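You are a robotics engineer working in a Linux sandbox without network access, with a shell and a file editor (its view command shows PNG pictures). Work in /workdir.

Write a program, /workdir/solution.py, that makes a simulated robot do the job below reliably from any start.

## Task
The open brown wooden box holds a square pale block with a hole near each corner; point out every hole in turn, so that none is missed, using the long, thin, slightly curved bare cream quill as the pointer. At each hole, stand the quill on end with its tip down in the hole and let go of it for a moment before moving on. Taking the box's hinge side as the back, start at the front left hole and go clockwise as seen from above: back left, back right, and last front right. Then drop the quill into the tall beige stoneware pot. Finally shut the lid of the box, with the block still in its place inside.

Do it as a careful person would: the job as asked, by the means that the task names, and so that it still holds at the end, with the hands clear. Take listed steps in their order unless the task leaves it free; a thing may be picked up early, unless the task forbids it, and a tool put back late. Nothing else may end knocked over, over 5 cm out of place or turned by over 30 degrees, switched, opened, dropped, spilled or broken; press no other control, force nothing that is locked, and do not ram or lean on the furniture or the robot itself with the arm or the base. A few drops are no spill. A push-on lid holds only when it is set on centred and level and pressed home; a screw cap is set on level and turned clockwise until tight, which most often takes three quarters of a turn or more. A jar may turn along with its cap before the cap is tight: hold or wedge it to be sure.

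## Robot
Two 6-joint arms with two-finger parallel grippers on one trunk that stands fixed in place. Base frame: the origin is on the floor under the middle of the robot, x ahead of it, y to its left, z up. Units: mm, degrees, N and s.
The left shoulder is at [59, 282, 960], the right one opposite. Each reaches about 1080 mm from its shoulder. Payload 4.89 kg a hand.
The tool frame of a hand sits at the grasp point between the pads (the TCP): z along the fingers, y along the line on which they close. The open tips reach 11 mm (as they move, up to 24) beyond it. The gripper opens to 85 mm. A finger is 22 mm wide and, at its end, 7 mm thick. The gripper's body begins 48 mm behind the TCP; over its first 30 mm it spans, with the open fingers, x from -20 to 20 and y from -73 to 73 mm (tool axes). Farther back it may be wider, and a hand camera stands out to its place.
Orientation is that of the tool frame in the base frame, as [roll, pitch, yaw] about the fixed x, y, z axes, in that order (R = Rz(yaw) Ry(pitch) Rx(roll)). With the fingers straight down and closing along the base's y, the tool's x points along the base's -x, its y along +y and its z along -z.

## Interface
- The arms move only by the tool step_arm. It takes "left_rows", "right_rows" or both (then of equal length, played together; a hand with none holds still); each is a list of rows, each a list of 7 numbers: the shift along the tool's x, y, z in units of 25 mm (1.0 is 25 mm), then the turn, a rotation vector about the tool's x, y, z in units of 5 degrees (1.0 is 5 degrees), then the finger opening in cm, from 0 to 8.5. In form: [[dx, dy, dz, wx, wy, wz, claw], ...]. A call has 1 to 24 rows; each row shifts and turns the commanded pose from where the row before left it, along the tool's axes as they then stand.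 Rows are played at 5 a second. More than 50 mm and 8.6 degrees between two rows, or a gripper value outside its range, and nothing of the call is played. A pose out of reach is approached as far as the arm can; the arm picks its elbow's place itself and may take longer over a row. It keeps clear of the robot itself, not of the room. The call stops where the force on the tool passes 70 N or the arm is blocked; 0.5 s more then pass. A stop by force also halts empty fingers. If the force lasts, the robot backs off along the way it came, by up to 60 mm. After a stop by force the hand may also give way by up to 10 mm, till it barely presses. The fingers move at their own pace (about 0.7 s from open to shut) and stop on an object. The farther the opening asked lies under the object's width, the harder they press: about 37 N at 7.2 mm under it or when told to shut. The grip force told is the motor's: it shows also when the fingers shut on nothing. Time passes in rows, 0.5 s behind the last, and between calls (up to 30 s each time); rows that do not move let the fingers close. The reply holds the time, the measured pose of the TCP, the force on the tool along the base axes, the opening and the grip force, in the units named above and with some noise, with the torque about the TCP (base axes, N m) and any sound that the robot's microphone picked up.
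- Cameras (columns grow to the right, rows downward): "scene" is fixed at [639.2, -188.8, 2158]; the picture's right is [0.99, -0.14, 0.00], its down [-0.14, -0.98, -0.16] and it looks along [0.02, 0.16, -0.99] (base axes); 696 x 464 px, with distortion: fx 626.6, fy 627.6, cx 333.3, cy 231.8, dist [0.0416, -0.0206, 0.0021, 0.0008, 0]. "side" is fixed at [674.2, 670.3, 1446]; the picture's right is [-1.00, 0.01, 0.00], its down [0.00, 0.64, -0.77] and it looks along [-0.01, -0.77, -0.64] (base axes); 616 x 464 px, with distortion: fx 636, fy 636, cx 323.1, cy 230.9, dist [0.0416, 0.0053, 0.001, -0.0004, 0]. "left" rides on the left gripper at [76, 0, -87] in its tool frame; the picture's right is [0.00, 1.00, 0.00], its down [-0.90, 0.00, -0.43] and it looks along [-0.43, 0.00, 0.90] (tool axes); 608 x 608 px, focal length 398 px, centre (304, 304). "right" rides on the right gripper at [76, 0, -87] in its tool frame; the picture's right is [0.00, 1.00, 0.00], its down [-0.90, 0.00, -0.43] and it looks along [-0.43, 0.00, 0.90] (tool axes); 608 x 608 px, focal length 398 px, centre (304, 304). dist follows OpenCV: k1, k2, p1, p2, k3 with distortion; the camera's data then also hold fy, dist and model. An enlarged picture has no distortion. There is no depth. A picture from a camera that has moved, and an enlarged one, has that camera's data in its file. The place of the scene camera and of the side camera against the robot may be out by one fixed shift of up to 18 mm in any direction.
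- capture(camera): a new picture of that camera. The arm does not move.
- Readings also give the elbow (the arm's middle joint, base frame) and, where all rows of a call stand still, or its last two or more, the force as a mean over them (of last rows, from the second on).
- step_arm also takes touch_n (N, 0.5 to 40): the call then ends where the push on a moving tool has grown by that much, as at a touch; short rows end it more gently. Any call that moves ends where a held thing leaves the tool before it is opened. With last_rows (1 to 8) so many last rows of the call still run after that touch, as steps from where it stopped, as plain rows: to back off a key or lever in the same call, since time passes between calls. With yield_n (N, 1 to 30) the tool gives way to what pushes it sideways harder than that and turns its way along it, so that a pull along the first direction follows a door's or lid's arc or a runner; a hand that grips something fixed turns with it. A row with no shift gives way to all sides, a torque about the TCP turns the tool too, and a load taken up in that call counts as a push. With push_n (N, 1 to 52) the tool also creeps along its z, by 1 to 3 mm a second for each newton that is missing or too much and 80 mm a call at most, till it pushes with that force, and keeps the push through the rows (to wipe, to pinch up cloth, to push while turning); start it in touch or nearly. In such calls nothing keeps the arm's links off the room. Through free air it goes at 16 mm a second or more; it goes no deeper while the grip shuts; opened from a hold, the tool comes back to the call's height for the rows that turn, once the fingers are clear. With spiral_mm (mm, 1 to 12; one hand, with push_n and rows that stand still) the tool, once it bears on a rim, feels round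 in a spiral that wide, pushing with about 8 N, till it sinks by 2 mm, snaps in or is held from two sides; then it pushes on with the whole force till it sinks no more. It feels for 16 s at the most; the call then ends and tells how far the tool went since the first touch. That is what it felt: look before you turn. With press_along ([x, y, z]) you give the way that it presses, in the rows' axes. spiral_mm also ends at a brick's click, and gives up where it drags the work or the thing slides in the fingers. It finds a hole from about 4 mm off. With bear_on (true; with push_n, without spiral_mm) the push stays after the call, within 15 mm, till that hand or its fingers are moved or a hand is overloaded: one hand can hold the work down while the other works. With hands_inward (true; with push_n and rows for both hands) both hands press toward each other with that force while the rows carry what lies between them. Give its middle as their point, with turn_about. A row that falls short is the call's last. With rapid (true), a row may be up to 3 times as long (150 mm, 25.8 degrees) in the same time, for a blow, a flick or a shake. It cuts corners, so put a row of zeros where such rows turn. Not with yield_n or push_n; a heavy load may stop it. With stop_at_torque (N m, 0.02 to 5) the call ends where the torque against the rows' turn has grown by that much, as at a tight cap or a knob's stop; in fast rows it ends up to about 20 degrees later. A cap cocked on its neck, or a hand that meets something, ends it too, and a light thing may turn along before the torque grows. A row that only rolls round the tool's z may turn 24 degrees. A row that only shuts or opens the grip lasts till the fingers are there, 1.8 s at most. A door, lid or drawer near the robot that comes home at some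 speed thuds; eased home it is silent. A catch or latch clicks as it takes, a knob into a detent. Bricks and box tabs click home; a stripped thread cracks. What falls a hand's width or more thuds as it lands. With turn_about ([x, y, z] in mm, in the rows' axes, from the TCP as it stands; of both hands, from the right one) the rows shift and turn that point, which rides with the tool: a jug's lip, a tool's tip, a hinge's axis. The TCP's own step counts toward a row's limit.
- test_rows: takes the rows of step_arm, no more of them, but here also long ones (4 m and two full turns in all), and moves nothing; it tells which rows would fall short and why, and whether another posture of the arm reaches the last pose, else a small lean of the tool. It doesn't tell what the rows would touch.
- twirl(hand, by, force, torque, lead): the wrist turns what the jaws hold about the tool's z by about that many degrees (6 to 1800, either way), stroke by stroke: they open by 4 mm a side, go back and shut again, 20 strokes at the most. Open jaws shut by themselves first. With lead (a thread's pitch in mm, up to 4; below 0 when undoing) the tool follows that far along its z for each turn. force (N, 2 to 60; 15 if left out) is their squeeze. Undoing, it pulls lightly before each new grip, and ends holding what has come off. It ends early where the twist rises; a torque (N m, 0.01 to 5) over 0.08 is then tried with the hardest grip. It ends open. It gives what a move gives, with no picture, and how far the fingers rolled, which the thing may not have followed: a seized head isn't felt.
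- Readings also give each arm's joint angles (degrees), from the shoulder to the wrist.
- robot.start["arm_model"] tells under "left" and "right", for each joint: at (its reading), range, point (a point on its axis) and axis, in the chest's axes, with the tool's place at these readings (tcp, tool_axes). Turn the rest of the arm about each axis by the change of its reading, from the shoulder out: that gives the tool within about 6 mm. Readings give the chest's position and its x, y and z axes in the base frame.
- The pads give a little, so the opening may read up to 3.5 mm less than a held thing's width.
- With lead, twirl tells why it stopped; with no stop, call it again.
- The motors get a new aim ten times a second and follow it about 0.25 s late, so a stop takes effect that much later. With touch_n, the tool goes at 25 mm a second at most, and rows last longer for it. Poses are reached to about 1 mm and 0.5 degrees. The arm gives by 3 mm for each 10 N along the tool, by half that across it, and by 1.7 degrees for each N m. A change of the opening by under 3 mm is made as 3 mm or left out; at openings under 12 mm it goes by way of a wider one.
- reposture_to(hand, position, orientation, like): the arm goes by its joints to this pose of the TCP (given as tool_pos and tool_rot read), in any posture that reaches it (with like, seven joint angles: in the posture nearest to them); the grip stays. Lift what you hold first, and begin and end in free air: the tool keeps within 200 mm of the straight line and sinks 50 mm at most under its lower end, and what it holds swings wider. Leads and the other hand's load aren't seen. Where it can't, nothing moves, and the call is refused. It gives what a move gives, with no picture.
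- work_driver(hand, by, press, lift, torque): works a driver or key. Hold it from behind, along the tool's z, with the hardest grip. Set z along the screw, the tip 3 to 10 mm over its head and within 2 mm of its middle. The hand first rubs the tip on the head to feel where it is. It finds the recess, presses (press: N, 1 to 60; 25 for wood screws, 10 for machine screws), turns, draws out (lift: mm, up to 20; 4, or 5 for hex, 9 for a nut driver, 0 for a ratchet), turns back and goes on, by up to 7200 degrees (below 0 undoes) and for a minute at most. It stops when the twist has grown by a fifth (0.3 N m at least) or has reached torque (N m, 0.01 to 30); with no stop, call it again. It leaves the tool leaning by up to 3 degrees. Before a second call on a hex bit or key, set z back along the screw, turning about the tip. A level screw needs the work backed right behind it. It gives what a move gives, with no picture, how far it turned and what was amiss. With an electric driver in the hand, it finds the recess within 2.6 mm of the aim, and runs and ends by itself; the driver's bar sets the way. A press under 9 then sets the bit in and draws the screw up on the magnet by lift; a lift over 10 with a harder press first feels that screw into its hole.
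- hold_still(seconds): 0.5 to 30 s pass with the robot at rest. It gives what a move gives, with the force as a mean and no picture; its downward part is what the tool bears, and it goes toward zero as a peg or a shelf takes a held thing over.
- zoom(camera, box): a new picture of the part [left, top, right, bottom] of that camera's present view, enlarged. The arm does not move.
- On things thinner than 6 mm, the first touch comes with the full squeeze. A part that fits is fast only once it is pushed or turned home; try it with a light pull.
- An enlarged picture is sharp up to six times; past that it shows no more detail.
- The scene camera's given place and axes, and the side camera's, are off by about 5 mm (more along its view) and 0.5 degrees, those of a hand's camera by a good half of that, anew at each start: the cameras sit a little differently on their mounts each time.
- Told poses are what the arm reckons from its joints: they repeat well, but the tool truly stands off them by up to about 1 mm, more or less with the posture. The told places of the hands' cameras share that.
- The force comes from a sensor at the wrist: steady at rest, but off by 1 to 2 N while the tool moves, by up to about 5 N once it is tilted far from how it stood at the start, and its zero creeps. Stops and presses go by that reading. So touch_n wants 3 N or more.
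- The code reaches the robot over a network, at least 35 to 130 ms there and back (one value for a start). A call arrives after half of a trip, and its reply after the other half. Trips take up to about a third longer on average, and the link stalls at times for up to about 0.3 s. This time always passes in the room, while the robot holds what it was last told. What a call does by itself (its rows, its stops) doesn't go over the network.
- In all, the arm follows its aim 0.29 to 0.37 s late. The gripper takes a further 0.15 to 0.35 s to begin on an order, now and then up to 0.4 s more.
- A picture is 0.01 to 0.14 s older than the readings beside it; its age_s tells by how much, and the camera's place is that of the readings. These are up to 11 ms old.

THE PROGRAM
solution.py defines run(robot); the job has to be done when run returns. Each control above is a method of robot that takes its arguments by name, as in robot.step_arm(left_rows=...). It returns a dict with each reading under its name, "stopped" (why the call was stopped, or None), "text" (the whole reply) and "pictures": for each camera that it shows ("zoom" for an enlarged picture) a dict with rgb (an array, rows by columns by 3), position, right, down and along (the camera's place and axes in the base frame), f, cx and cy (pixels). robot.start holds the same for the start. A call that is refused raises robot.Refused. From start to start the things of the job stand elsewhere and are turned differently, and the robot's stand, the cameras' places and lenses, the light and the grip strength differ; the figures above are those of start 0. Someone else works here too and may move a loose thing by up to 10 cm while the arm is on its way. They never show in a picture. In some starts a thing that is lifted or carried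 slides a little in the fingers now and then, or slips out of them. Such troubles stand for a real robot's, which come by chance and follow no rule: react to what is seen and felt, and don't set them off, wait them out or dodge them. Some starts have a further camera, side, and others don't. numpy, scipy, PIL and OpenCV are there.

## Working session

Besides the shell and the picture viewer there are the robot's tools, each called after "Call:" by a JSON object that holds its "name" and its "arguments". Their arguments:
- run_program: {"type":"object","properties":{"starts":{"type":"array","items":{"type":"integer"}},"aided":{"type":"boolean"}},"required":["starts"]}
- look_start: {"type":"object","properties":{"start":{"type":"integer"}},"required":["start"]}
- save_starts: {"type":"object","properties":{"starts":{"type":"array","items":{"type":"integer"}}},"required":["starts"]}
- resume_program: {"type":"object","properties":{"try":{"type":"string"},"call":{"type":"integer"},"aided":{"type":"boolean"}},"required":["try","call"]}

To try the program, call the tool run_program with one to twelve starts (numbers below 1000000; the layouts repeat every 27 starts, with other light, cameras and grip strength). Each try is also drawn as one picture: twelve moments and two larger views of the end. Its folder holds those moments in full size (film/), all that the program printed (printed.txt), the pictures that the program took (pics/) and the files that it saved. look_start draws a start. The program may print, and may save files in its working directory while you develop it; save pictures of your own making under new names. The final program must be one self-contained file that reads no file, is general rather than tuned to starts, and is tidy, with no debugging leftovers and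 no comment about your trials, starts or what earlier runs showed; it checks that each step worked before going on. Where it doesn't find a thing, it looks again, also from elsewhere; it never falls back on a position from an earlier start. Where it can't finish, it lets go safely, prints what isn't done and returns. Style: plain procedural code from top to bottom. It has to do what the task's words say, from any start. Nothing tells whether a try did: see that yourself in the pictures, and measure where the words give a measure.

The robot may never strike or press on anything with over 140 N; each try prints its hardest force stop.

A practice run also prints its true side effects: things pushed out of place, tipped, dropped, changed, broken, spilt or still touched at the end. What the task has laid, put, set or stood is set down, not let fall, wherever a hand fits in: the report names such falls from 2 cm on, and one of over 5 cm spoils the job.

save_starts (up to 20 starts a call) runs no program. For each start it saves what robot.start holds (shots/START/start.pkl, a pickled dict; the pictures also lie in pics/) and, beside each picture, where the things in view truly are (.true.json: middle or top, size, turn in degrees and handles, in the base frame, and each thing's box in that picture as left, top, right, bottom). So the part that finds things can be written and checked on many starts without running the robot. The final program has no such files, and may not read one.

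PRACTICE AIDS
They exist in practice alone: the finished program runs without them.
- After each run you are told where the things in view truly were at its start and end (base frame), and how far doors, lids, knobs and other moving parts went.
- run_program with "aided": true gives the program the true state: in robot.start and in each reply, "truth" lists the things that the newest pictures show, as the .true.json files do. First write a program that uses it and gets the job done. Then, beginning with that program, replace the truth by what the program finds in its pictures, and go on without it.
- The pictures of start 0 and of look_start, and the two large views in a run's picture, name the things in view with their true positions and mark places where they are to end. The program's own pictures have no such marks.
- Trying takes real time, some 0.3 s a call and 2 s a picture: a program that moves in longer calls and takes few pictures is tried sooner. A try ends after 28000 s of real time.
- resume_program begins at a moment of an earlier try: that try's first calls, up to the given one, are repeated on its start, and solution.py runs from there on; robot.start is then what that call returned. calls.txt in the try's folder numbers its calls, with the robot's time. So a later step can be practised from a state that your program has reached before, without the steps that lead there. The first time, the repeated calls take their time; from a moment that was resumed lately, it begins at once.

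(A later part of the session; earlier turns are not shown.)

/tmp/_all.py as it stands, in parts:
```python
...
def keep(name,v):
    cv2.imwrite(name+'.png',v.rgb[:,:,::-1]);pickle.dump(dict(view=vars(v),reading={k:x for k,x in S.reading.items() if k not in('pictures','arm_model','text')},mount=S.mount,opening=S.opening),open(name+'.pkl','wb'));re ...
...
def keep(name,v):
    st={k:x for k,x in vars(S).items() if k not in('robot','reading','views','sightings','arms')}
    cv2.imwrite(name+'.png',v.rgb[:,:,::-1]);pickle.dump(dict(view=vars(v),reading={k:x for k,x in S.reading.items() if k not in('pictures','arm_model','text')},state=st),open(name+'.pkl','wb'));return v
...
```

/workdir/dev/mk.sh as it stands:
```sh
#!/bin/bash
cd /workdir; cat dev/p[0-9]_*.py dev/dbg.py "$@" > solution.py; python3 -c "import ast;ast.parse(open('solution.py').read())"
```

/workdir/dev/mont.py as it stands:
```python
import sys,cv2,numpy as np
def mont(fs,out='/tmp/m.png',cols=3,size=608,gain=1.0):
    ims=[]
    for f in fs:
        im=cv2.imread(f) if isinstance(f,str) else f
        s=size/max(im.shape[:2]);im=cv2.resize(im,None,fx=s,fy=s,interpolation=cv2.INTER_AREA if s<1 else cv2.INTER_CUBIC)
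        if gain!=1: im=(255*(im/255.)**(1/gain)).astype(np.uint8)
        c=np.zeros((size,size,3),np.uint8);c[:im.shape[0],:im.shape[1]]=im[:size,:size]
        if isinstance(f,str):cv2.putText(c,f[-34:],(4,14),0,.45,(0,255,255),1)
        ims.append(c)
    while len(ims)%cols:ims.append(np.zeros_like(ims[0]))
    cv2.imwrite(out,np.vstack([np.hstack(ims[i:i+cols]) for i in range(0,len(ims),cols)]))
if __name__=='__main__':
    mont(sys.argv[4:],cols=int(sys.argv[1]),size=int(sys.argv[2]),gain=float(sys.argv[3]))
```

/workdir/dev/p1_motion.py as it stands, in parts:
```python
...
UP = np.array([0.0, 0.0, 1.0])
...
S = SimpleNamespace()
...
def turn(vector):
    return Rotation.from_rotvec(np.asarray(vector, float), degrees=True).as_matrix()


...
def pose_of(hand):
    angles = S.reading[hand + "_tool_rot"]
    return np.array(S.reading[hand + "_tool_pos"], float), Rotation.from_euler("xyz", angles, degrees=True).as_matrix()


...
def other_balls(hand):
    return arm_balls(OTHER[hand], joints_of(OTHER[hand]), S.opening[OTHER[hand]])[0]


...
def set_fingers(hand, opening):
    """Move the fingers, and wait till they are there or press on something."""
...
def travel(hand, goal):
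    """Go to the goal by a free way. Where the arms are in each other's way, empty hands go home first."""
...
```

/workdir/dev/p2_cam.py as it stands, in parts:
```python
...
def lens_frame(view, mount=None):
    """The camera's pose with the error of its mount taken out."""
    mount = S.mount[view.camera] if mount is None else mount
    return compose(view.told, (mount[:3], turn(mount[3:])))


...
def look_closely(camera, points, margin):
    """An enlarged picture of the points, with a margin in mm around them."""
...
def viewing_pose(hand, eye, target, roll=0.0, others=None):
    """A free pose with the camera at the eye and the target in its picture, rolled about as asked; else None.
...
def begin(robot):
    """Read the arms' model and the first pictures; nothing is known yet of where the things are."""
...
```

```bash
cd /workdir && cat dev/p3_block.py; cat runs/031_start50020/calls.txt | cut -c1-160 | sed -n 55,150p | tr '\n' ';'; ls runs/031_start50020/pics | tail -30; ls runs/031_start50021/pics | tail -30
```

```text
# ---------------------------------------------------------------- the block and its holes

def round_openings(view, frame, half, radius, step):
    """Centres of the dark round openings of that radius in the frame's plane, the clearest first."""
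    image, grid = top_view(view, frame, half, step)
    grey = cv2.GaussianBlur(np.nan_to_num(image.mean(2)) + 8, (0, 0), 1.0)
    shade, size = np.log(grey), radius / step
    rises = [moved(shade, u * (size + 3.2)) - moved(shade, u * (size - 3.2)) for u in compass(16)]
    score = np.tanh(np.sort(rises, 0)[2:10] / 0.4).mean(0)
    centres, rays, radii = [], compass(48), size + np.arange(-5.2, 5.2, 0.2)
    for i, j in peaks(cv2.GaussianBlur(score, (0, 0), 1.0), 8, 16, 0.12):
        spokes = np.array([i, j])[:, None, None] + rays.T[:, :, None] * radii
        edge = radii[np.gradient(ndimage.map_coordinates(grey, spokes, mode="nearest"), axis=1).argmax(1)]
        fit = optimize.least_squares(lambda c: rays @ c[:2] + c[2] - edge, [0, 0, size], loss="cauchy", f_scale=0.4)
        RAW.append((grid[i, j], score[i, j], np.median(np.abs(fit.fun)), fit.x[2] * step))
        if np.median(np.abs(fit.fun)) < 0.42 and abs(fit.x[2] / size - 1) < 0.1:
            centres.append(grid[i, j] + frame[1][:, :2] @ fit.x[:2] * step)
    return np.reshape(centres, (-1, 3))


def spot_block(view):
    """Likely frames of the block: places where four dark dots make a square of the right size."""
    image, grid = top_view(view, *footprint(view, S.table + BLOCK_TOP), 1.0)
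    shade = cv2.GaussianBlur(np.log(image.mean(2) + 8), (0, 0), 1.0)
    dots = np.nan_to_num(np.min([moved(shade, 6 * u) for u in compass(8)], 0) - shade, nan=-1)
    dots = ndimage.maximum_filter(np.tanh(dots / 0.3), 3)
    spins = [turn(yaw * UP) for yaw in range(-45, 45, 3)]
    scores = np.array([np.sort([moved(dots, hole) for hole in HOLES @ spin.T], 0)[:2].mean(0) for spin in spins])
    scores = ndimage.gaussian_filter(scores, 1, mode="nearest")
    RAW.extend((grid[i, j], scores[:, i, j].max()) for i, j in peaks(scores.max(0), 3, 40, 0.0))
    return [(grid[i, j], spins[scores[:, i, j].argmax()]) for i, j in peaks(scores.max(0), 2, 40, 0.35)]


def spot_pot(view):
    return round_openings(view, *footprint(view, S.table + POT_HEIGHT), POT_MOUTH, 1.25)


def sight_holes(view, doubt):
    """The holes seen in the view, as {number: place}, taking the block to be within the doubt (mm)."""
    spots, holes = round_openings(view, S.block, [26 + doubt] * 2, HOLE_RADIUS, 0.25), place(S.block, HOLES)
    best = {}
    for spot, hole in itertools.product(spots, holes):
        if norm(spot - hole) < doubt:
            gaps = norm(spots[:, None] - (holes + spot - hole))
            found = {k: spots[gaps[:, k].argmin()] for k in range(4) if gaps[:, k].min() < 1 + 0.1 * doubt}
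            best = max(best, found, key=len)
    return best


def move_block(block):
    """Take the block, and the box with it, to be in this place."""
    S.box, S.block = compose(block, compose(inverse(S.block), S.box)), block


def adjust():
    """Fit the block's place and the errors of the hand cameras' mounts to all sightings of holes."""
    def unpack(x):
        return (S.block[0] + x[:3], S.block[1] @ turn(x[3] * UP)), dict(zip(HANDS, x[4:].reshape(2, 6)))

    def misfit(x):
        block, mounts = unpack(x)
        parts = [x[4:] / np.tile([2.5, 2.5, 2.5, 0.3, 0.3, 0.3], 2)]
        for view, numbers, pixels, weight in S.sightings:
            scale = norm(block[0] - view.told[0]) / view.focal[0]
            seen = project(view, place(block, HOLES[numbers]), lens_frame(view, mounts[view.camera]))
            parts.append(((seen - pixels) * scale * weight / 0.4).ravel())
        return np.concatenate(parts + [[(block[0][2] - BENCH_HEIGHT - BLOCK_TOP) / 4]])

    fit = optimize.least_squares(misfit, np.r_[np.zeros(4), S.mount["left"], S.mount["right"]], loss="soft_l1", f_scale=2)
    block, mounts = unpack(fit.x)
    move_block(block)
    S.table = block[0][2] - BLOCK_TOP
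    S.mount.update(mounts)


def follow_block(view):
    """Correct the block's place by the holes in the view: it lies loose and may have been nudged."""
    found = sight_holes(view, 8)
    if len(found) >= 2:
        model, seen = HOLES[list(found)], local(S.block, np.array(list(found.values())))
        a, b = model - model.mean(0), seen - seen.mean(0)
        spin = turn(np.degrees(np.arctan2(np.cross(a, b)[:, 2].sum(), (a * b).sum())) * UP)
        S.block = compose(S.block, (seen.mean(0) - spin @ model.mean(0), spin))
    return len(found) >= 2


def outline_merit(view, image, corners):
    """How well the outline around these corners parts dark wood inside from paler things outside."""
    hull = cv2.convexHull(project(view, corners).astype(np.float32))[:, 0]
    sides, scale = np.roll(hull, -1, 0) - hull, view.focal[0] / norm(corners.mean(0) - view.told[0])
    points = hull[:, None] + np.linspace(0.04, 0.96, 20)[:, None] * sides[:, None]
    outward = 1.3 * scale * unit(sides[:, None, ::-1] * [1, -1] + 1e-6)
    step = np.nan_to_num(sample(image, points + outward) - sample(image, points - outward))
    return np.tanh(np.maximum(step, -0.2)).mean(1) @ norm(sides) / scale / 500


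def measure_box(views, angles, quarters=(0,)):
    """Fit the box and the angle of its lid to the views; the hinge may lie so many quarter turns farther round."""
    images = [smoothed(view, S.block[0], 0.9) for view in views]
    images = [(view, paleness(image) / 0.12, np.log(image.mean(2) + 6) / 0.5) for view, image in zip(views, images)]
    cube = np.array(list(itertools.product((0, 1), repeat=3)))
    mouth = [*BOX_WALL - BOX_HALF, BOX_HEIGHT - 1] + cube * [*2 * (BOX_HALF - BOX_WALL), 0]
    lid = [0.5 - LID_LENGTH, 0.5 - BOX_HALF[1], 0.5] + cube * [LID_LENGTH - 5, 2 * BOX_HALF[1] - 1, LID_THICKNESS - 1]

    def frame(state):
        return compose(S.box, (np.array([*state[:2], 0.0]), turn(state[2] * UP)))

    def merit(state):
        outlines = place(frame(state), mouth), place(lid_frame(state[3], frame(state)), lid)
        return np.mean([outline_merit(view, light, outlines[0]) * (state[3] > 45) + outline_merit(view, pale, outlines[1])
                        for view, pale, light in images])

    shifts = np.vstack([[0, 0], 3 * compass(6), 6 * compass(10)])
    states = [np.array([*shift, 90.0 * quarter, angle]) for quarter in quarters for angle in angles for shift in shifts]
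    state = max(states, key=merit)
    for step in (2.0, 2.0, 1.0, 1.0, 0.5):
        state = max(state + step * np.array(list(itertools.product((0, -1, 1), repeat=4))) * [1, 1, 0.6, 1], key=merit)
    quality = merit(state)
    DBG('box', *views, state, quality)
    RAW.append([round(float(max(merit(s) for s in states if s[2] == 90 * q)), 2) for q in quarters])
    S.box, S.lid = frame(state), state[3]
    return round(state[2] / 90), quality


def watching_pose(hand):
    """Where this hand's camera looks into the box from the side while the other hand works."""
    for aside, height in ((250, 285), (275, 305), (300, 330), (200, 330)):
        eye = place(S.block, [-50, -S.arms[hand].sign * aside, height])
        pose = viewing_pose(hand, eye, S.block[0] + 60 * UP, 70)
        if pose is not None:
            return pose
    return None


def close_pose(hand):
    """Where the camera sees the holes from as near, and with the hand turned, as it will be at work."""
    for heading, slant in itertools.product(sorted(range(-45, 46, 15), key=abs), (45, 55)):
        ahead = level(heading_of(S.box[1][:, 0]) + heading)
        orientation = axes(ahead * np.sin(np.radians(slant)) - UP * np.cos(np.radians(slant)), -UP)
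        pose = place(S.block, [10, 0, 0]) - 112 * ahead + 135 * UP - orientation @ LENS, orientation
        if is_free(hand, pose, S.opening[hand], (15, 10, 0, 0)):
            return pose
    return None


def take_sighting(hand, pose, weight):
    """Look at the holes from the pose and learn from them; tells whether they were seen."""
    if pose is None:
        return False
    travel(hand, pose)
    view = look_closely(hand, place(S.block, HOLES), 22)
    found = sight_holes(view, 18)
    DBG('cal', hand, view, found)
    if len(found) >= 2:
        S.sightings.append((view, list(found), project(view, np.array(list(found.values()))), weight))
        adjust()
    return len(found) >= 2


def overviews(first=None):
    """Pictures of the bench from above, taken from one place after another, the first over the given point."""
    nearby = [] if first is None else [("left" if first[1] > 0 else "right", first[0] - 40, first[1], 40, 0)]
    for hand, x, y, ahead, roll in nearby + list(LOOKOUTS):
        eye = np.array([x, y, S.table + 420])
        pose = viewing_pose(hand, eye, eye + [ahead, 0, -420], roll)
        if pose is not None and hand != S.holder:
            travel(hand, pose)
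            DBG('over', look(hand))
            yield look(hand)


def find_block():
    """The block's frame, with x turned away from the robot."""
    before = S.block
    for view in overviews():
        for block in spot_block(view):
            S.block = block
            found = len(sight_holes(look_closely(view.camera, place(block, HOLES), 15), 6)) >= 3
            S.block = before
            if found:
                return block
    raise Trouble("the block with the holes isn't found")


def find_box():
    """Find the block, learn from its holes how the hand cameras are mounted, and measure the box around it."""
    S.block = find_block()
    S.box, S.sightings, views = shifted(S.block, -BLOCK_TOP * UP), [], []
    for hand in HANDS:
        seen = 0
        for offset, roll in (((-70, 60, 340), 0), ((-60, 200, 300), -60), ((-40, 100, 300), 150)):
            eye = S.block[0] + np.array(offset) * [1, -S.arms[hand].sign, 1]
            if take_sighting(hand, viewing_pose(hand, eye, S.block[0] + 25 * UP, roll), 1):
                seen += 1
                views.append(look(hand))
        if seen < 2:
            raise Trouble("the %s camera doesn't see the holes" % hand)
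    quarters, quality = measure_box(views, range(75, 106, 3), range(4))
    if quality < 0.6:
        raise Trouble("the open box isn't seen around the block")
    S.block = S.block[0], S.block[1] @ turn(90 * quarters * UP)
    S.sightings = [(view, (np.array(numbers) + quarters) % 4, *rest) for view, numbers, *rest in S.sightings]
    for hand in HANDS[::-1]:
        set_fingers(hand, PICK_OPENING)
        take_sighting(hand, close_pose(hand), 3)
        take_sighting(hand, watching_pose(hand), 3)
        set_fingers(hand, 85)
    DBG('block', S.block[0], heading_of(S.block[1][:, 0]), S.mount['left'], S.mount['right'])


def post_watcher(watcher):
    """Put this hand's camera where it looks into the box from the side."""
    pose = watching_pose(watcher)
    if pose is None:
        raise Trouble("the %s camera can't be placed to watch" % watcher)
    set_fingers(watcher, 85)
    if norm(pose[0] - pose_of(watcher)[0]) > 15:
        travel(watcher, pose)


def check_box(watcher):
    """See that the box stands where it did; if it doesn't, find it again and tell so."""
    post_watcher(watcher)
    if follow_block(look_closely(watcher, place(S.block, HOLES), 22)):
        return
    DBG('noblock', look(watcher))
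    before, (middle, spin) = S.block, find_block()
    quarters = round((heading_of(before[1][:, 0]) - heading_of(spin[:, 0])) / 90)
    move_block((middle, spin @ turn(90 * quarters * UP)))
    if S.standing is not None:
        S.standing = compose(S.block, compose(inverse(before), S.standing))
    post_watcher(watcher)
    if norm(S.block[0] - before[0]) > 6:
        raise Trouble("the box has been moved")


def follow_pot(view):
    """Correct the pot's place by its mouth in the view; tells whether it is seen near where it was."""
    found = round_openings(view, (np.array([*S.pot[:2], S.table + POT_HEIGHT]), np.eye(3)), [160, 160], POT_MOUTH, 1.25)
    DBG('pot', view, found, S.pot)
    if len(found):
        S.pot = found[norm(found - S.pot).argmin()]
    return len(found) > 0


def pot_watching_pose(hand):
    """Where this hand's camera looks into the pot from its own side."""
    for aside, ahead, height in itertools.product((200, 280, 360, 440), (-40, -120, -200), (260, 330)):
        eye = S.pot + [ahead, -S.arms[hand].sign * aside, height]
        pose = viewing_pose(hand, eye, S.pot + 20 * UP, 70, other_balls(hand))
        if pose is not None and route(hand, pose) is not None:
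            return pose
    return None


def find_pot():
    """Find the pot's mouth, and make sure of its height by seeing it from a second place."""
    for view in overviews():
        for mouth in spot_pot(view):
            S.pot, hand = mouth, view.camera
            eye = lens_frame(view)[0]
            for aside in (130, -130):
                pose = viewing_pose(hand, (eye + mouth) / 2 * [1, 1, 0] + [-90, aside, eye[2]], mouth, 0)
                if pose is not None:
                    travel(hand, pose)
                    if follow_pot(look(hand)) and norm(S.pot - mouth) < 6:
                        return
                    S.pot = mouth
            S.pot = None
    raise Trouble("the pot isn't found")
55 127.6 s step_arm;56 127.7 s zoom;57 129.1 s step_arm;58 131.3 s step_arm;59 132.2 s step_arm;60 134.2 s step_arm;61 135.7 s step_arm;62 136.7 s step_arm;63 138.0 s step_arm;64 139.5 s step_arm;65 141.5 s step_arm;66 147.0 s step_arm;67 148.3 s step_arm;68 148.5 s capture;69 150.4 s zoom;70 156.1 s step_arm;71 157.7 s step_arm;72 157.8 s zoom;73 159.4 s step_arm;74 159.6 s zoom;75 161.0 s step_arm;76 163.5 s step_arm;77 164.4 s step_arm;78 166.9 s step_arm;79 168.4 s step_arm;80 171.0 s step_arm;81 176.2 s step_arm;82 181.5 s step_arm;83 181.6 s zoom;84 181.8 s zoom;85 182.0 s zoom;86 185.4 s step_arm;87 185.6 s zoom;88 185.7 s zoom;89 187.3 s step_arm;90 190.6 s step_arm;91 192.3 s step_arm;92 193.4 s step_arm;93 193.6 s zoom;94 193.7 s zoom;95 195.3 s step_arm;96 198.7 s step_arm;97 200.6 s step_arm;98 201.7 s step_arm;99 201.8 s zoom;100 202.0 s zoom;101 203.7 s step_arm;102 207.0 s step_arm;103 208.7 s step_arm;104 209.8 s step_arm;105 210.0 s zoom;106 210.1 s zoom;107 211.6 s step_arm;108 212.9 s step_arm;109 214.4 s step_arm;110 216.4 s step_arm;111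 218.9 s step_arm;112 224.0 s step_arm;113 224.1 s zoom;114 227.3 s step_arm;115 227.5 s zoom;116 233.2 s step_arm;117 234.9 s step_arm;118 235.1 s zoom;119 240.7 s step_arm;120 242.4 s step_arm;121 242.6 s zoom;122 251.1 s step_arm;123 252.0 s step_arm;124 255.1 s step_arm;125 255.3 s zoom;126 258.5 s step_arm;127 258.6 s zoom;128 264.2 s step_arm;129 266.9 s step_arm;130 267.0 s zoom;131 272.6 s step_arm;132 274.4 s step_arm;133 274.5 s zoom;134 285.4 s step_arm;135 286.4 s step_arm;136 289.5 s step_arm;137 289.6 s zoom;138 292.8 s step_arm;139 293.0 s zoom;140 299.4 s step_arm;141 302.9 s step_arm;142 303.0 s zoom;143 308.6 s step_arm;144 310.4 s step_arm;145 310.5 s zoom;146 319.3 s step_arm;147 324.8 s step_arm;148 325.7 s step_arm;124_zoom.json
124_zoom.png
130_zoom.json
130_zoom.png
131_zoom.json
131_zoom.png
139_zoom.json
139_zoom.png
141_zoom.json
141_zoom.png
145_zoom.json
145_zoom.png
148_zoom.json
148_zoom.png
153_zoom.json
153_zoom.png
155_zoom.json
155_zoom.png
159_zoom.json
159_zoom.png
162_zoom.json
162_zoom.png
167_zoom.json
167_zoom.png
169_zoom.json
169_zoom.png
173_zoom.json
173_zoom.png
176_zoom.json
176_zoom.png
066_zoom.json
066_zoom.png
071_zoom.json
071_zoom.png
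073_zoom.json
073_zoom.png
090_zoom.json
090_zoom.png
092_zoom.json
092_zoom.png
094_zoom.json
094_zoom.png
098_zoom.json
098_zoom.png
103_zoom.json
103_zoom.png
105_zoom.json
105_zoom.png
109_zoom.json
109_zoom.png
113_zoom.json
113_zoom.png
118_zoom.json
118_zoom.png
120_zoom.json
120_zoom.png
124_zoom.json
124_zoom.png
127_zoom.json
127_zoom.png
```

```bash
cd /workdir && ls runs/031_start50020/pics/*.png | tail -30 | tr '\n' ' '; echo; python3 dev/mont.py 4 400 1.4 $(ls runs/031_start50020/pics/*.png | tail -24 | head -12) && cp /tmp/m.png /tmp/m1.png; python3 dev/mont.py 4 400 1.4 $(ls runs/031_start50021/pics/*.png | tail -12 | head -4) && cp /tmp/m.png /tmp/m2.png
```

```text
runs/031_start50020/pics/065_zoom.png runs/031_start50020/pics/070_zoom.png runs/031_start50020/pics/072_zoom.png runs/031_start50020/pics/087_left.png runs/031_start50020/pics/088_zoom.png runs/031_start50020/pics/092_zoom.png runs/031_start50020/pics/094_zoom.png runs/031_start50020/pics/105_zoom.png runs/031_start50020/pics/106_zoom.png runs/031_start50020/pics/107_zoom.png runs/031_start50020/pics/110_zoom.png runs/031_start50020/pics/111_zoom.png runs/031_start50020/pics/116_zoom.png runs/031_start50020/pics/117_zoom.png runs/031_start50020/pics/123_zoom.png runs/031_start50020/pics/124_zoom.png runs/031_start50020/pics/130_zoom.png runs/031_start50020/pics/131_zoom.png runs/031_start50020/pics/139_zoom.png runs/031_start50020/pics/141_zoom.png runs/031_start50020/pics/145_zoom.png runs/031_start50020/pics/148_zoom.png runs/031_start50020/pics/153_zoom.png runs/031_start50020/pics/155_zoom.png runs/031_start50020/pics/159_zoom.png runs/031_start50020/pics/162_zoom.png runs/031_start50020/pics/167_zoom.png runs/031_start50020/pics/169_zoom.png runs/031_start50020/pics/173_zoom.png runs/031_start50020/pics/176_zoom.png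 
```

View /tmp/m1.png

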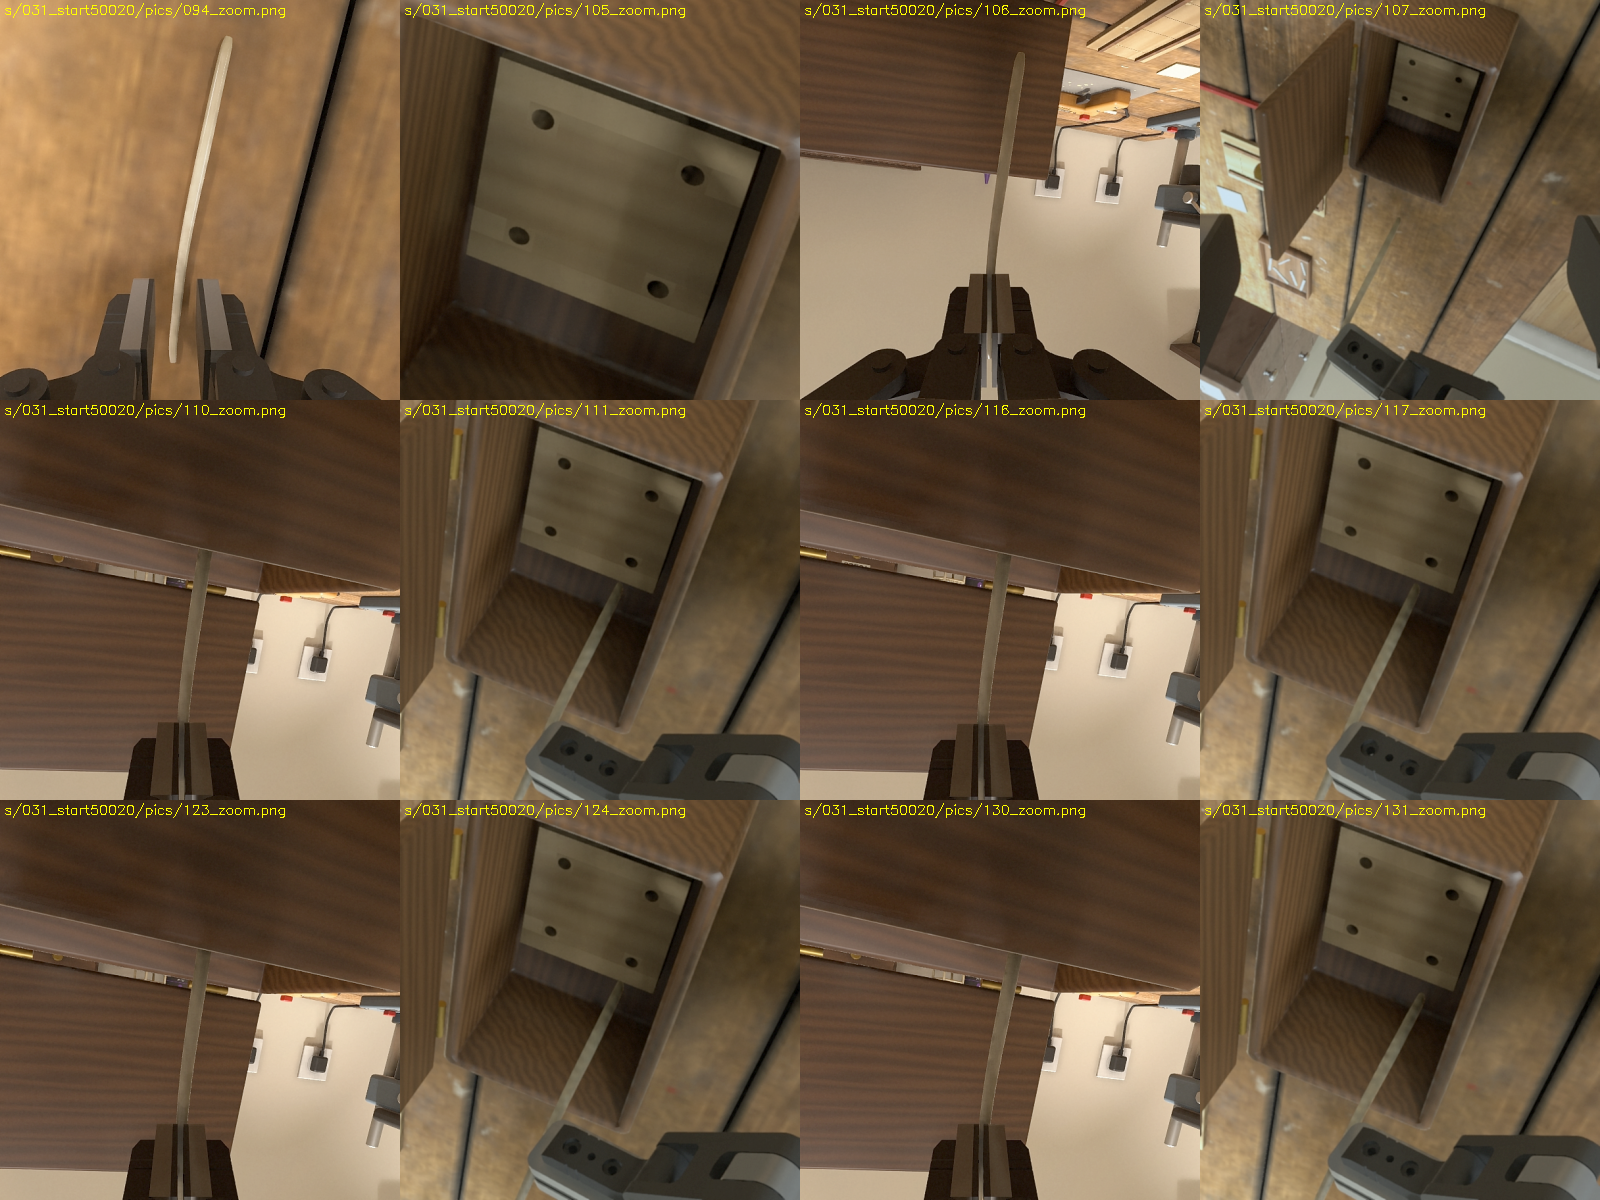

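View /tmp/m2.png

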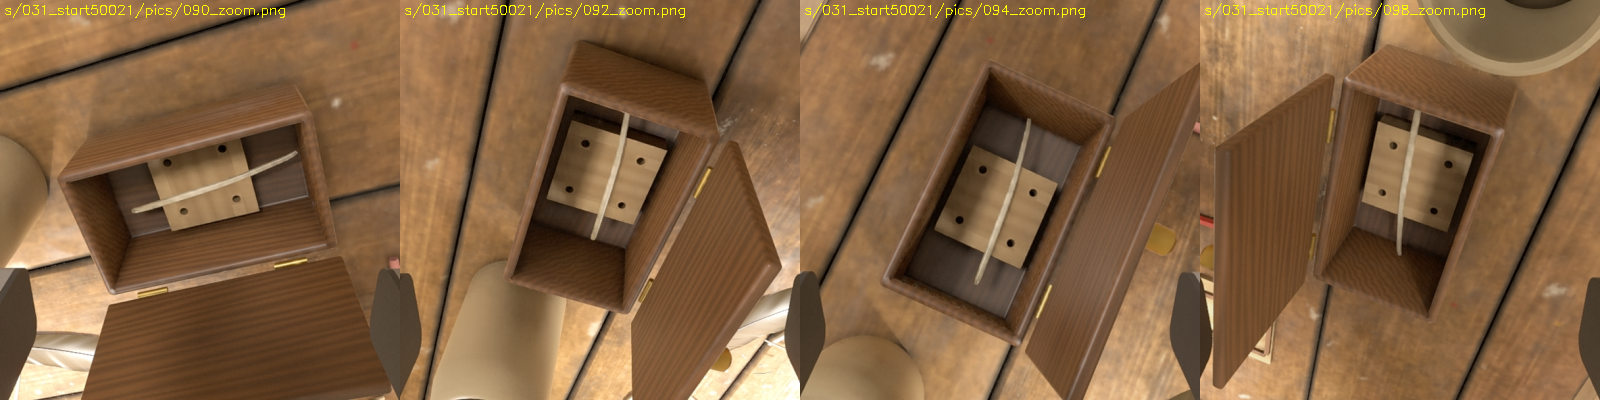

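```bash
cd /workdir && cp solution.py /workdir/dev/final_v1.txt && mkdir -p dev/v1 && cp dev/p[0-9]_*.py dev/v1/ && bash dev/mk.sh && echo ok
```

```text
ok
```

Call:
{"name": "run_program", "arguments": {"starts": [50020,50023], "aided": true}}

```text
start 50020: the program ran to its end; ended at 291 s after 147 calls; force stops 1, the hardest at 70 N; side effects: none; picture: runs/032_start50020/film.png
truly, at the start (base frame, mm): curved long quill middle [721.0, 16.0, 762.0], turned 84.0 degrees; first jig hole top [761.0, 219.0, 771.0], turned -90.0 degrees; third jig hole top [799.0, 219.0, 771.0], turned -90.0 degrees; fourth jig hole top [799.0, 181.0, 771.0], turned -90.0 degrees; second jig hole top [761.0, 181.0, 771.0], turned -90.0 degrees; stoneware feather pot middle [720.0, -250.0, 822.0], turned 4.0 degrees; chair box lid middle [832.0, 200.0, 882.0], turned to 92.1 degrees (shut 0.0, open 105.0)
truly, at the end (base frame, mm): curved long quill middle [786.0, 207.0, 784.0], turned 75.0 degrees; first jig hole top [761.0, 219.0, 771.0], turned -90.0 degrees; third jig hole top [799.0, 219.0, 771.0], turned -90.0 degrees; fourth jig hole top [799.0, 181.0, 771.0], turned -90.0 degrees; second jig hole top [761.0, 181.0, 771.0], turned -90.0 degrees; stoneware feather pot middle [720.0, -250.0, 822.0], turned 4.0 degrees; chair box lid middle [832.0, 200.0, 882.0], turned to 92.1 degrees (shut 0.0, open 105.0)
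truly, parts that move: chair box lid turns from 0 (shut) to 105 (open) degrees: 92.1 at the start, 92.1 to 92.1 on the way, 92.1 at the end
Trouble: stopped in row 1 (left hand): the force on the tool passed its limit at 70 N (the readings are from after the stop); the commanded pose is now the measured one
Trouble: the quill has left the fingers
Trouble: no hand can get at the fallen quill
Trouble: no hand can get at the fallen quill
Trouble: no hand can get at the fallen quill
Not done (no hand can get at the fallen quill): pointing out the front left hole, pointing out the back left hole, pointing out the back right hole, pointing out the front right hole, dropping the quill into the pot, shutting the lid.

start 50023: the program ran to its end; ended at 269 s after 131 calls; force stops 0; side effects: none; picture: runs/032_start50023/film.png
truly, at the start (base frame, mm): curved long quill middle [725.0, 125.0, 762.0], turned -58.0 degrees; first jig hole top [811.0, 219.0, 771.0], turned -90.0 degrees; third jig hole top [849.0, 219.0, 771.0], turned -90.0 degrees; fourth jig hole top [849.0, 181.0, 771.0], turned -90.0 degrees; second jig hole top [811.0, 181.0, 771.0], turned -90.0 degrees; stoneware feather pot middle [854.0, -283.0, 822.0], turned -160.0 degrees; chair box lid middle [882.0, 200.0, 882.0], turned to 92.1 degrees (shut 0.0, open 105.0)
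truly, at the end (base frame, mm): curved long quill middle [822.0, 205.0, 785.0], turned -64.0 degrees; first jig hole top [811.0, 219.0, 771.0], turned -90.0 degrees; third jig hole top [849.0, 219.0, 771.0], turned -90.0 degrees; fourth jig hole top [849.0, 181.0, 771.0], turned -90.0 degrees; second jig hole top [811.0, 181.0, 771.0], turned -90.0 degrees; stoneware feather pot middle [854.0, -283.0, 822.0], turned -160.0 degrees; chair box lid middle [882.0, 200.0, 882.0], turned to 92.1 degrees (shut 0.0, open 105.0)
truly, parts that move: chair box lid turns from 0 (shut) to 105 (open) degrees: 92.1 at the start, 92.1 to 92.1 on the way, 92.1 at the end
Trouble: the quill has left the fingers
Trouble: no hand can get at the fallen quill
Trouble: no hand can get at the fallen quill
Trouble: no hand can get at the fallen quill
Not done (no hand can get at the fallen quill): pointing out the front left hole, pointing out the back left hole, pointing out the back right hole, pointing out the front right hole, dropping the quill into the pot, shutting the lid.
```

```bash
cd /workdir && for s in 50020 50023; do echo == $s; grep -vE '^[0-9]+ (cal|over|pot|fallen|search|trouble|ident) ' runs/032_start$s/log.txt | cut -c1-220 | head -50; done
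```

```text
== 50020
47 box 008 009 010 011 012 013 [-0.5  0.   0.  93. ] 1.19
82 block [779.86 199.78 782.88] 0.08 [-0.27  2.3   1.69 -0.01  0.08 -0.32] [-0.59  0.05 -2.78 -0.02 -0.02 -0.22]
82 done finding the box 81.8
105 done finding the pot 104.6
114 grip left (100.0, 15, 12)
128 lying 023 [721.38  15.91 761.56] 82.1 116.0 116.0 [120.0, 0.0]
130 lying 024 [721.3   15.99 761.55] 81.99 116.0 116.0 [120.0, 0.0]
135 TROUBLE point_out stopped in row 1 (left hand): the force on the tool passed its limit at 70 N (the readings are from after the stop); the commanded pose is now the measured one
135 TRUTH ([725.0, 16.0, 766.0], 88.0, 54)
152 grip left (100.0, 15, 6)
165 lying 033 [721.8   15.62 761.56] 87.32 116.0 116.0 [120.0, 0.0]
167 lying 034 [721.74  15.68 761.55] 87.23 116.0 116.0 [120.0, 0.0]
176 pinched | left F [0.5, 0.1, 2.0] w 2.8 24.7
183 LOST left stopped in row 18 (left hand): the held thing left the tool; the commanded pose is now the measured one [-34.29 -28.18  85.06] [0.12 0.28 0.95]
183 TROUBLE point_out the quill has left the fingers
183 TRUTH ([786.0, 207.0, 784.0], 75.0, 90)
209 TROUBLE point_out no hand can get at the fallen quill
209 TRUTH ([786.0, 207.0, 784.0], 75.0, 90)
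244 TROUBLE point_out no hand can get at the fallen quill
244 TRUTH ([786.0, 207.0, 784.0], 75.0, 90)
276 TROUBLE point_out no hand can get at the fallen quill
276 TRUTH ([786.0, 207.0, 784.0], 75.0, 90)
== 50023
48 box 008 009 010 011 012 013 [-0.5  0.5  0.  93. ] 1.19
83 block [830.14 200.25 782.93] 0.27 [ 3.   -0.81 -1.54  0.07 -0.6  -0.31] [ 1.3  -0.73  2.07  0.1  -0.44 -0.11]
83 done finding the box 82.7
106 done finding the pot 106.1
116 grip left (100.0, 20, 0)
123 lying 023 [724.91 125.63 761.62] -59.15 116.0 116.0 [120.0, 0.0]
125 lying 024 [724.98 125.85 761.63] -59.14 116.0 116.0 [120.0, 0.0]
133 pinched | left F [0.4, 0.6, 3.5] w 2.8 36.4
146 grasp 025 026 moved [ 0.16  8.42 -3.5 ] pinch [-2.53  0.65 24.01] [(79.0, 79.5), (82.5, 105.0)]
146 tips [0.42 0.73]
151 grasp 027 028 moved [-0.74  0.54  1.52] pinch [-2.34  0.83 24.82] [(48.5, 54.5), (90.5, 95.0)]
152 LOST left stopped in row 1 (left hand): the held thing left the tool; the commanded pose is now the measured one [-17.74  18.4   14.85] [-0.01  0.05  1.  ]
152 TROUBLE point_out the quill has left the fingers
152 TRUTH ([822.0, 205.0, 785.0], -64.0, 0)
184 TROUBLE point_out no hand can get at the fallen quill
184 TRUTH ([822.0, 205.0, 785.0], -64.0, 0)
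219 TROUBLE point_out no hand can get at the fallen quill
219 TRUTH ([822.0, 205.0, 785.0], -64.0, 0)
254 TROUBLE point_out no hand can get at the fallen quill
254 TRUTH ([822.0, 205.0, 785.0], -64.0, 0)
```

```bash
cd /workdir && awk '$2>125 && $2<140' runs/032_start50020/calls.txt; sed -n '/^def play/,/^def line/p' dev/p1_motion.py; grep -h -E '^[0-9]+ LOST' runs/02[5-9]_*/log.txt | cut -c1-60,120-220 | head -70; ls runs/032_start50020/*.png | tr '\n' ' '
```

```text
56 125.1 s step_arm
57 128.0 s step_arm
58 128.1 s zoom
59 129.8 s step_arm
60 129.9 s zoom
61 131.3 s step_arm
62 133.4 s step_arm
63 134.4 s step_arm
64 135.4 s step_arm
65 135.6 s capture
66 135.7 s capture
67 135.9 s capture
68 136.0 s capture
def play(hand, poses, rest=1, **options):
    """Send the hand through the poses. With touch_n it ends at a touch, and tells so; any other stop is trouble."""
    rows, last = [], pose_of(hand)
    claw = S.opening[hand] / 10
    for pose in poses:
        shift, spin = local(last, pose[0]) / 25, turn_between(last[1], pose[1]) / 5
        rows.append([*shift.tolist(), *spin.tolist(), claw])
        last = pose
    rows += [[0.0] * 6 + [claw]] * rest
    force = np.array(S.reading[hand + "_force"])
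    for first in range(0, len(rows), 24):
        try:
            S.reading = S.robot.step_arm(**{hand + "_rows": rows[first:first + 24]}, **options)
        except S.robot.Refused as refusal:
            raise Trouble("a move was refused (%s)" % refusal)
        stopped = S.reading["stopped"]
        if S.holder == hand and not holds(hand):
            LOG('LOST', hand, stopped, held_quill()[0] - S.block[0], held_quill()[1][:, 0])
            raise Trouble(SLIPPED)
        if stopped and "as much as was asked" in stopped:
            return True
        if stopped or "out of reach" in S.reading["text"]:
            raise Trouble(stopped or "a pose is out of reach")
        if norm(S.reading[hand + "_force"] - force) > options.get("touch_n", np.inf):
            return True
    return False


def holds(hand):
    """Whether the fingers press on something as thin as the quill."""
    return S.reading[hand + "_grasp_force"] > 6 and 1.2 < S.reading[hand + "_gripper_width"] < 6


def line(a, b, step=30.0):
236 LOST left None [ -3.98 -18.56  16.15] [-0.    0.05  1.  
300 LOST left None [ 32.88 -86.8  111.27] [-0.96  0.06  0.27
366 LOST left stopped in row 8 (left hand): the held thing l30.53 -86.33  47.75] [-1.    0.04 -0.  ]
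207 LOST left None [-18.67  18.68  16.55] [-0.    0.05  1.  
270 LOST left None [17.77 19.16 23.87] [-0.04  0.03  1.  ]
215 LOST left None [ 19.57 -19.12  16.22] [-0.    0.05  1.  
150 LOST left None [-77.13 -44.21  79.63] [0.47 0.15 0.87]
222 LOST left None [-18.56  18.66  47.76] [ 0.01 -0.05  1.  
180 LOST right None [-19.22  20.49  10.46] [-0.01  0.05  1. 
248 LOST left None [-19.28  18.46  59.62] [0.6  0.58 0.55]
271 LOST right None [-11.9  -17.99  15.97] [-0.01  0.05  1. 
415 LOST left None [-19.52 -18.77  70.44] [ 0.04 -0.03  1.  
150 LOST left stopped in row 11 (left hand): the held thing -57.85 -80.86  78.25] [-0.17 -0.94  0.28]
236 LOST right stopped in row 6 (right hand): the held thing[-19.46  18.52  57.39] [-0.02  0.05  1.  ]
150 LOST right stopped in row 3 (right hand): the held thing[-86.93 -77.31  54.85] [ 0.63 -0.76  0.18]
259 LOST left stopped in row 11 (left hand): the held thing 16.54 19.01 11.12] [-0.19 -0.08  0.98]
155 LOST left stopped in row 8 (left hand): the held thing l-78.35 -448.38   41.12] [0.23 0.97 0.  ]
291 LOST left stopped in row 11 (left hand): the held thing  17.3  -18.86  12.18] [-0.1   0.06  0.99]
385 LOST right stopped in row 8 (right hand): the held thing[  35.59 -138.37   47.03] [-0.98  0.18  0.  ]
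163 LOST left stopped in row 15 (left hand): the held thing  -52.09 -103.45   78.27] [0.28 0.4  0.87]
425 LOST right stopped in row 15 (right hand): the held thin [-18.66 -19.34  15.85] [ 0.04 -0.01  1.  ]
229 LOST left stopped in row 10 (left hand): the held thing -13.26 -19.77  79.72] [-0.19 -0.96  0.21]
runs/032_start50020/001_over.png runs/032_start50020/002_cal.png runs/032_start50020/003_cal.png runs/032_start50020/004_cal.png runs/032_start50020/005_cal.png runs/032_start50020/006_cal.png runs/032_start50020/007_cal.png runs/032_start50020/008_box.png runs/032_start50020/009_box.png runs/032_start50020/010_box.png runs/032_start50020/011_box.png runs/032_start50020/012_box.png runs/032_start50020/013_box.png runs/032_start50020/014_cal.png runs/032_start50020/015_cal.png runs/032_start50020/016_cal.png runs/032_start50020/017_cal.png runs/032_start50020/018_over.png runs/032_start50020/019_over.png runs/032_start50020/020_pot.png runs/032_start50020/021_over.png runs/032_start50020/022_ident.png runs/032_start50020/023_lying.png runs/032_start50020/024_lying.png runs/032_start50020/025_trouble.png runs/032_start50020/026_trouble.png runs/032_start50020/027_trouble.png runs/032_start50020/028_over.png runs/032_start50020/029_ident.png runs/032_start50020/030_ident.png runs/032_start50020/031_over.png runs/032_start50020/032_ident.png runs/032_start50020/033_lying.png runs/032_start50020/034_lying.png runs/032_start50020/035_trouble.png runs/032_start50020/036_trouble.png runs/032_start50020/037_trouble.png runs/032_start50020/038_search.png runs/032_start50020/039_search.png runs/032_start50020/040_search.png runs/032_start50020/041_search.png runs/032_start50020/042_trouble.png runs/032_start50020/043_trouble.png runs/032_start50020/044_trouble.png runs/032_start50020/045_search.png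 runs/032_start50020/046_search.png runs/032_start50020/047_search.png runs/032_start50020/048_search.png runs/032_start50020/049_trouble.png runs/032_start50020/050_trouble.png runs/032_start50020/051_trouble.png runs/032_start50020/052_search.png runs/032_start50020/053_search.png runs/032_start50020/054_search.png runs/032_start50020/055_search.png runs/032_start50020/056_trouble.png runs/032_start50020/057_trouble.png runs/032_start50020/058_trouble.png runs/032_start50020/film.png 
```

```bash
cd /workdir && python3 dev/mont.py 4 400 1.3 runs/032_start50020/{024_lying,025_trouble,026_trouble,034_lying,040_search}.png runs/032_start50023/{027_grasp,028_grasp}.png $(ls runs/032_start50023/*search.png | sed -n 3p)
```

```text
(no output)
```

View /tmp/m.png

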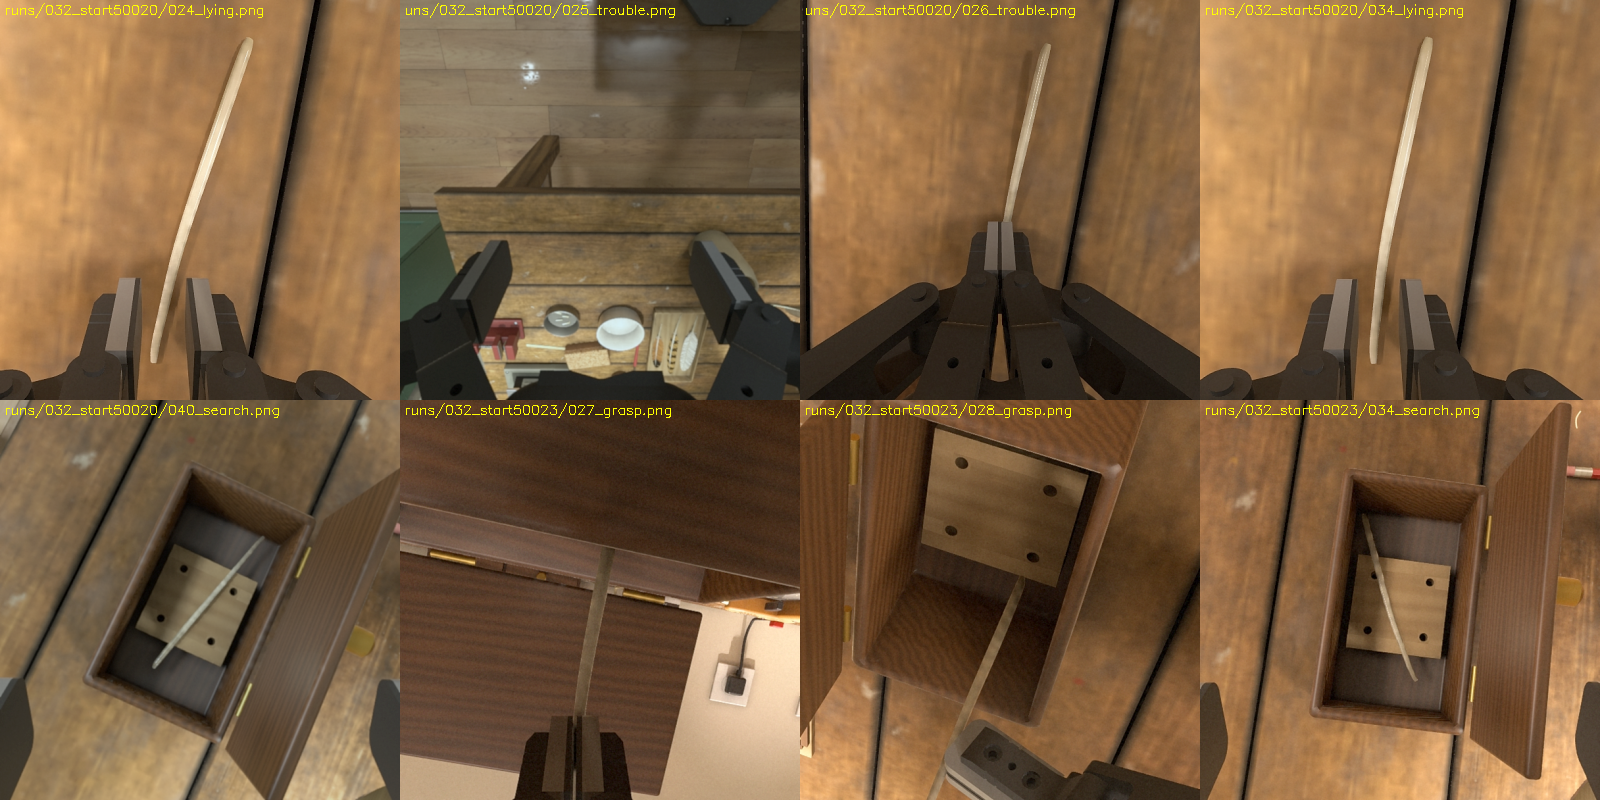

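```bash
cd /workdir && cat > /tmp/x_outline.py <<'EOF'
def run(robot):
    begin(robot)
    set_fingers('left',10)
    at=np.array([520.,60,1010])
    for name,yaw in (('flat',90),('edge',0)):
        pose=(at,turn(yaw*UP)@turn([0,180,0]))
        travel('left',pose)
        target=at+60*UP
        p=viewing_pose('right',target+[0,-330,0],target,0,other_balls('right'))
        if p is None:
            p=viewing_pose('right',target+[0,-330,40],target,0,other_balls('right'))
        travel('right',p)
        v=look_closely('right',target,95)
        keep(name,v)
        print(name,pose_of('left'),S.reading['left_gripper_width'],lens_frame(v))
EOF
bash dev/mk.sh /tmp/x_outline.py
```

```text
(no output)
```

Call:
{"name": "run_program", "arguments": {"starts": [0]}}

```text
start 0: the program ran to its end; ended at 23 s after 11 calls; force stops 0; side effects: none; picture: runs/033_start0/film.png
truly, at the start (base frame, mm): curved long quill middle [716.0, 117.0, 762.0], turned -86.0 degrees; first jig hole top [811.0, 169.0, 771.0], turned -90.0 degrees; third jig hole top [849.0, 169.0, 771.0], turned -90.0 degrees; fourth jig hole top [849.0, 131.0, 771.0], turned -90.0 degrees; second jig hole top [811.0, 131.0, 771.0], turned -90.0 degrees; stoneware feather pot middle [830.0, -304.0, 822.0], turned -6.0 degrees; chair box lid middle [882.0, 150.0, 882.0], turned to 92.1 degrees (shut 0.0, open 105.0)
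truly, at the end (base frame, mm): curved long quill middle [716.0, 117.0, 762.0], turned -86.0 degrees; first jig hole top [811.0, 169.0, 771.0], turned -90.0 degrees; third jig hole top [849.0, 169.0, 771.0], turned -90.0 degrees; fourth jig hole top [849.0, 131.0, 771.0], turned -90.0 degrees; second jig hole top [811.0, 131.0, 771.0], turned -90.0 degrees; stoneware feather pot middle [830.0, -304.0, 822.0], turned -6.0 degrees; chair box lid middle [882.0, 150.0, 882.0], turned to 92.1 degrees (shut 0.0, open 105.0); wooden chair box middle [830.0, 150.0, 795.0], turned -90.0 degrees; four-hole leg jig middle [830.0, 150.0, 774.0], turned -90.0 degrees
truly, parts that move: chair box lid turns from 0 (shut) to 105 (open) degrees: 92.1 at the start, 92.1 to 92.1 on the way, 92.1 at the end
flat (array([ 519.8,   60. , 1010.1]), array([[-0., -1., -0.],
       [-1.,  0.,  0.],
       [-0.,  0., -1.]])) 10.4 (array([ 520.26, -269.29, 1070.23]), array([[-0.,  1.,  0.],
       [-0., -0.,  1.],
       [ 1.,  0.,  0.]]))
edge (array([ 519.6,   60.1, 1009.9]), array([[-1., -0., -0.],
       [-0.,  1.,  0.],
       [ 0.,  0., -1.]])) 10.4 (array([ 520.16, -270.64, 1070.23]), array([[-0.,  1.,  0.],
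       [-0., -0.,  1.],
       [ 1.,  0.,  0.]]))
```

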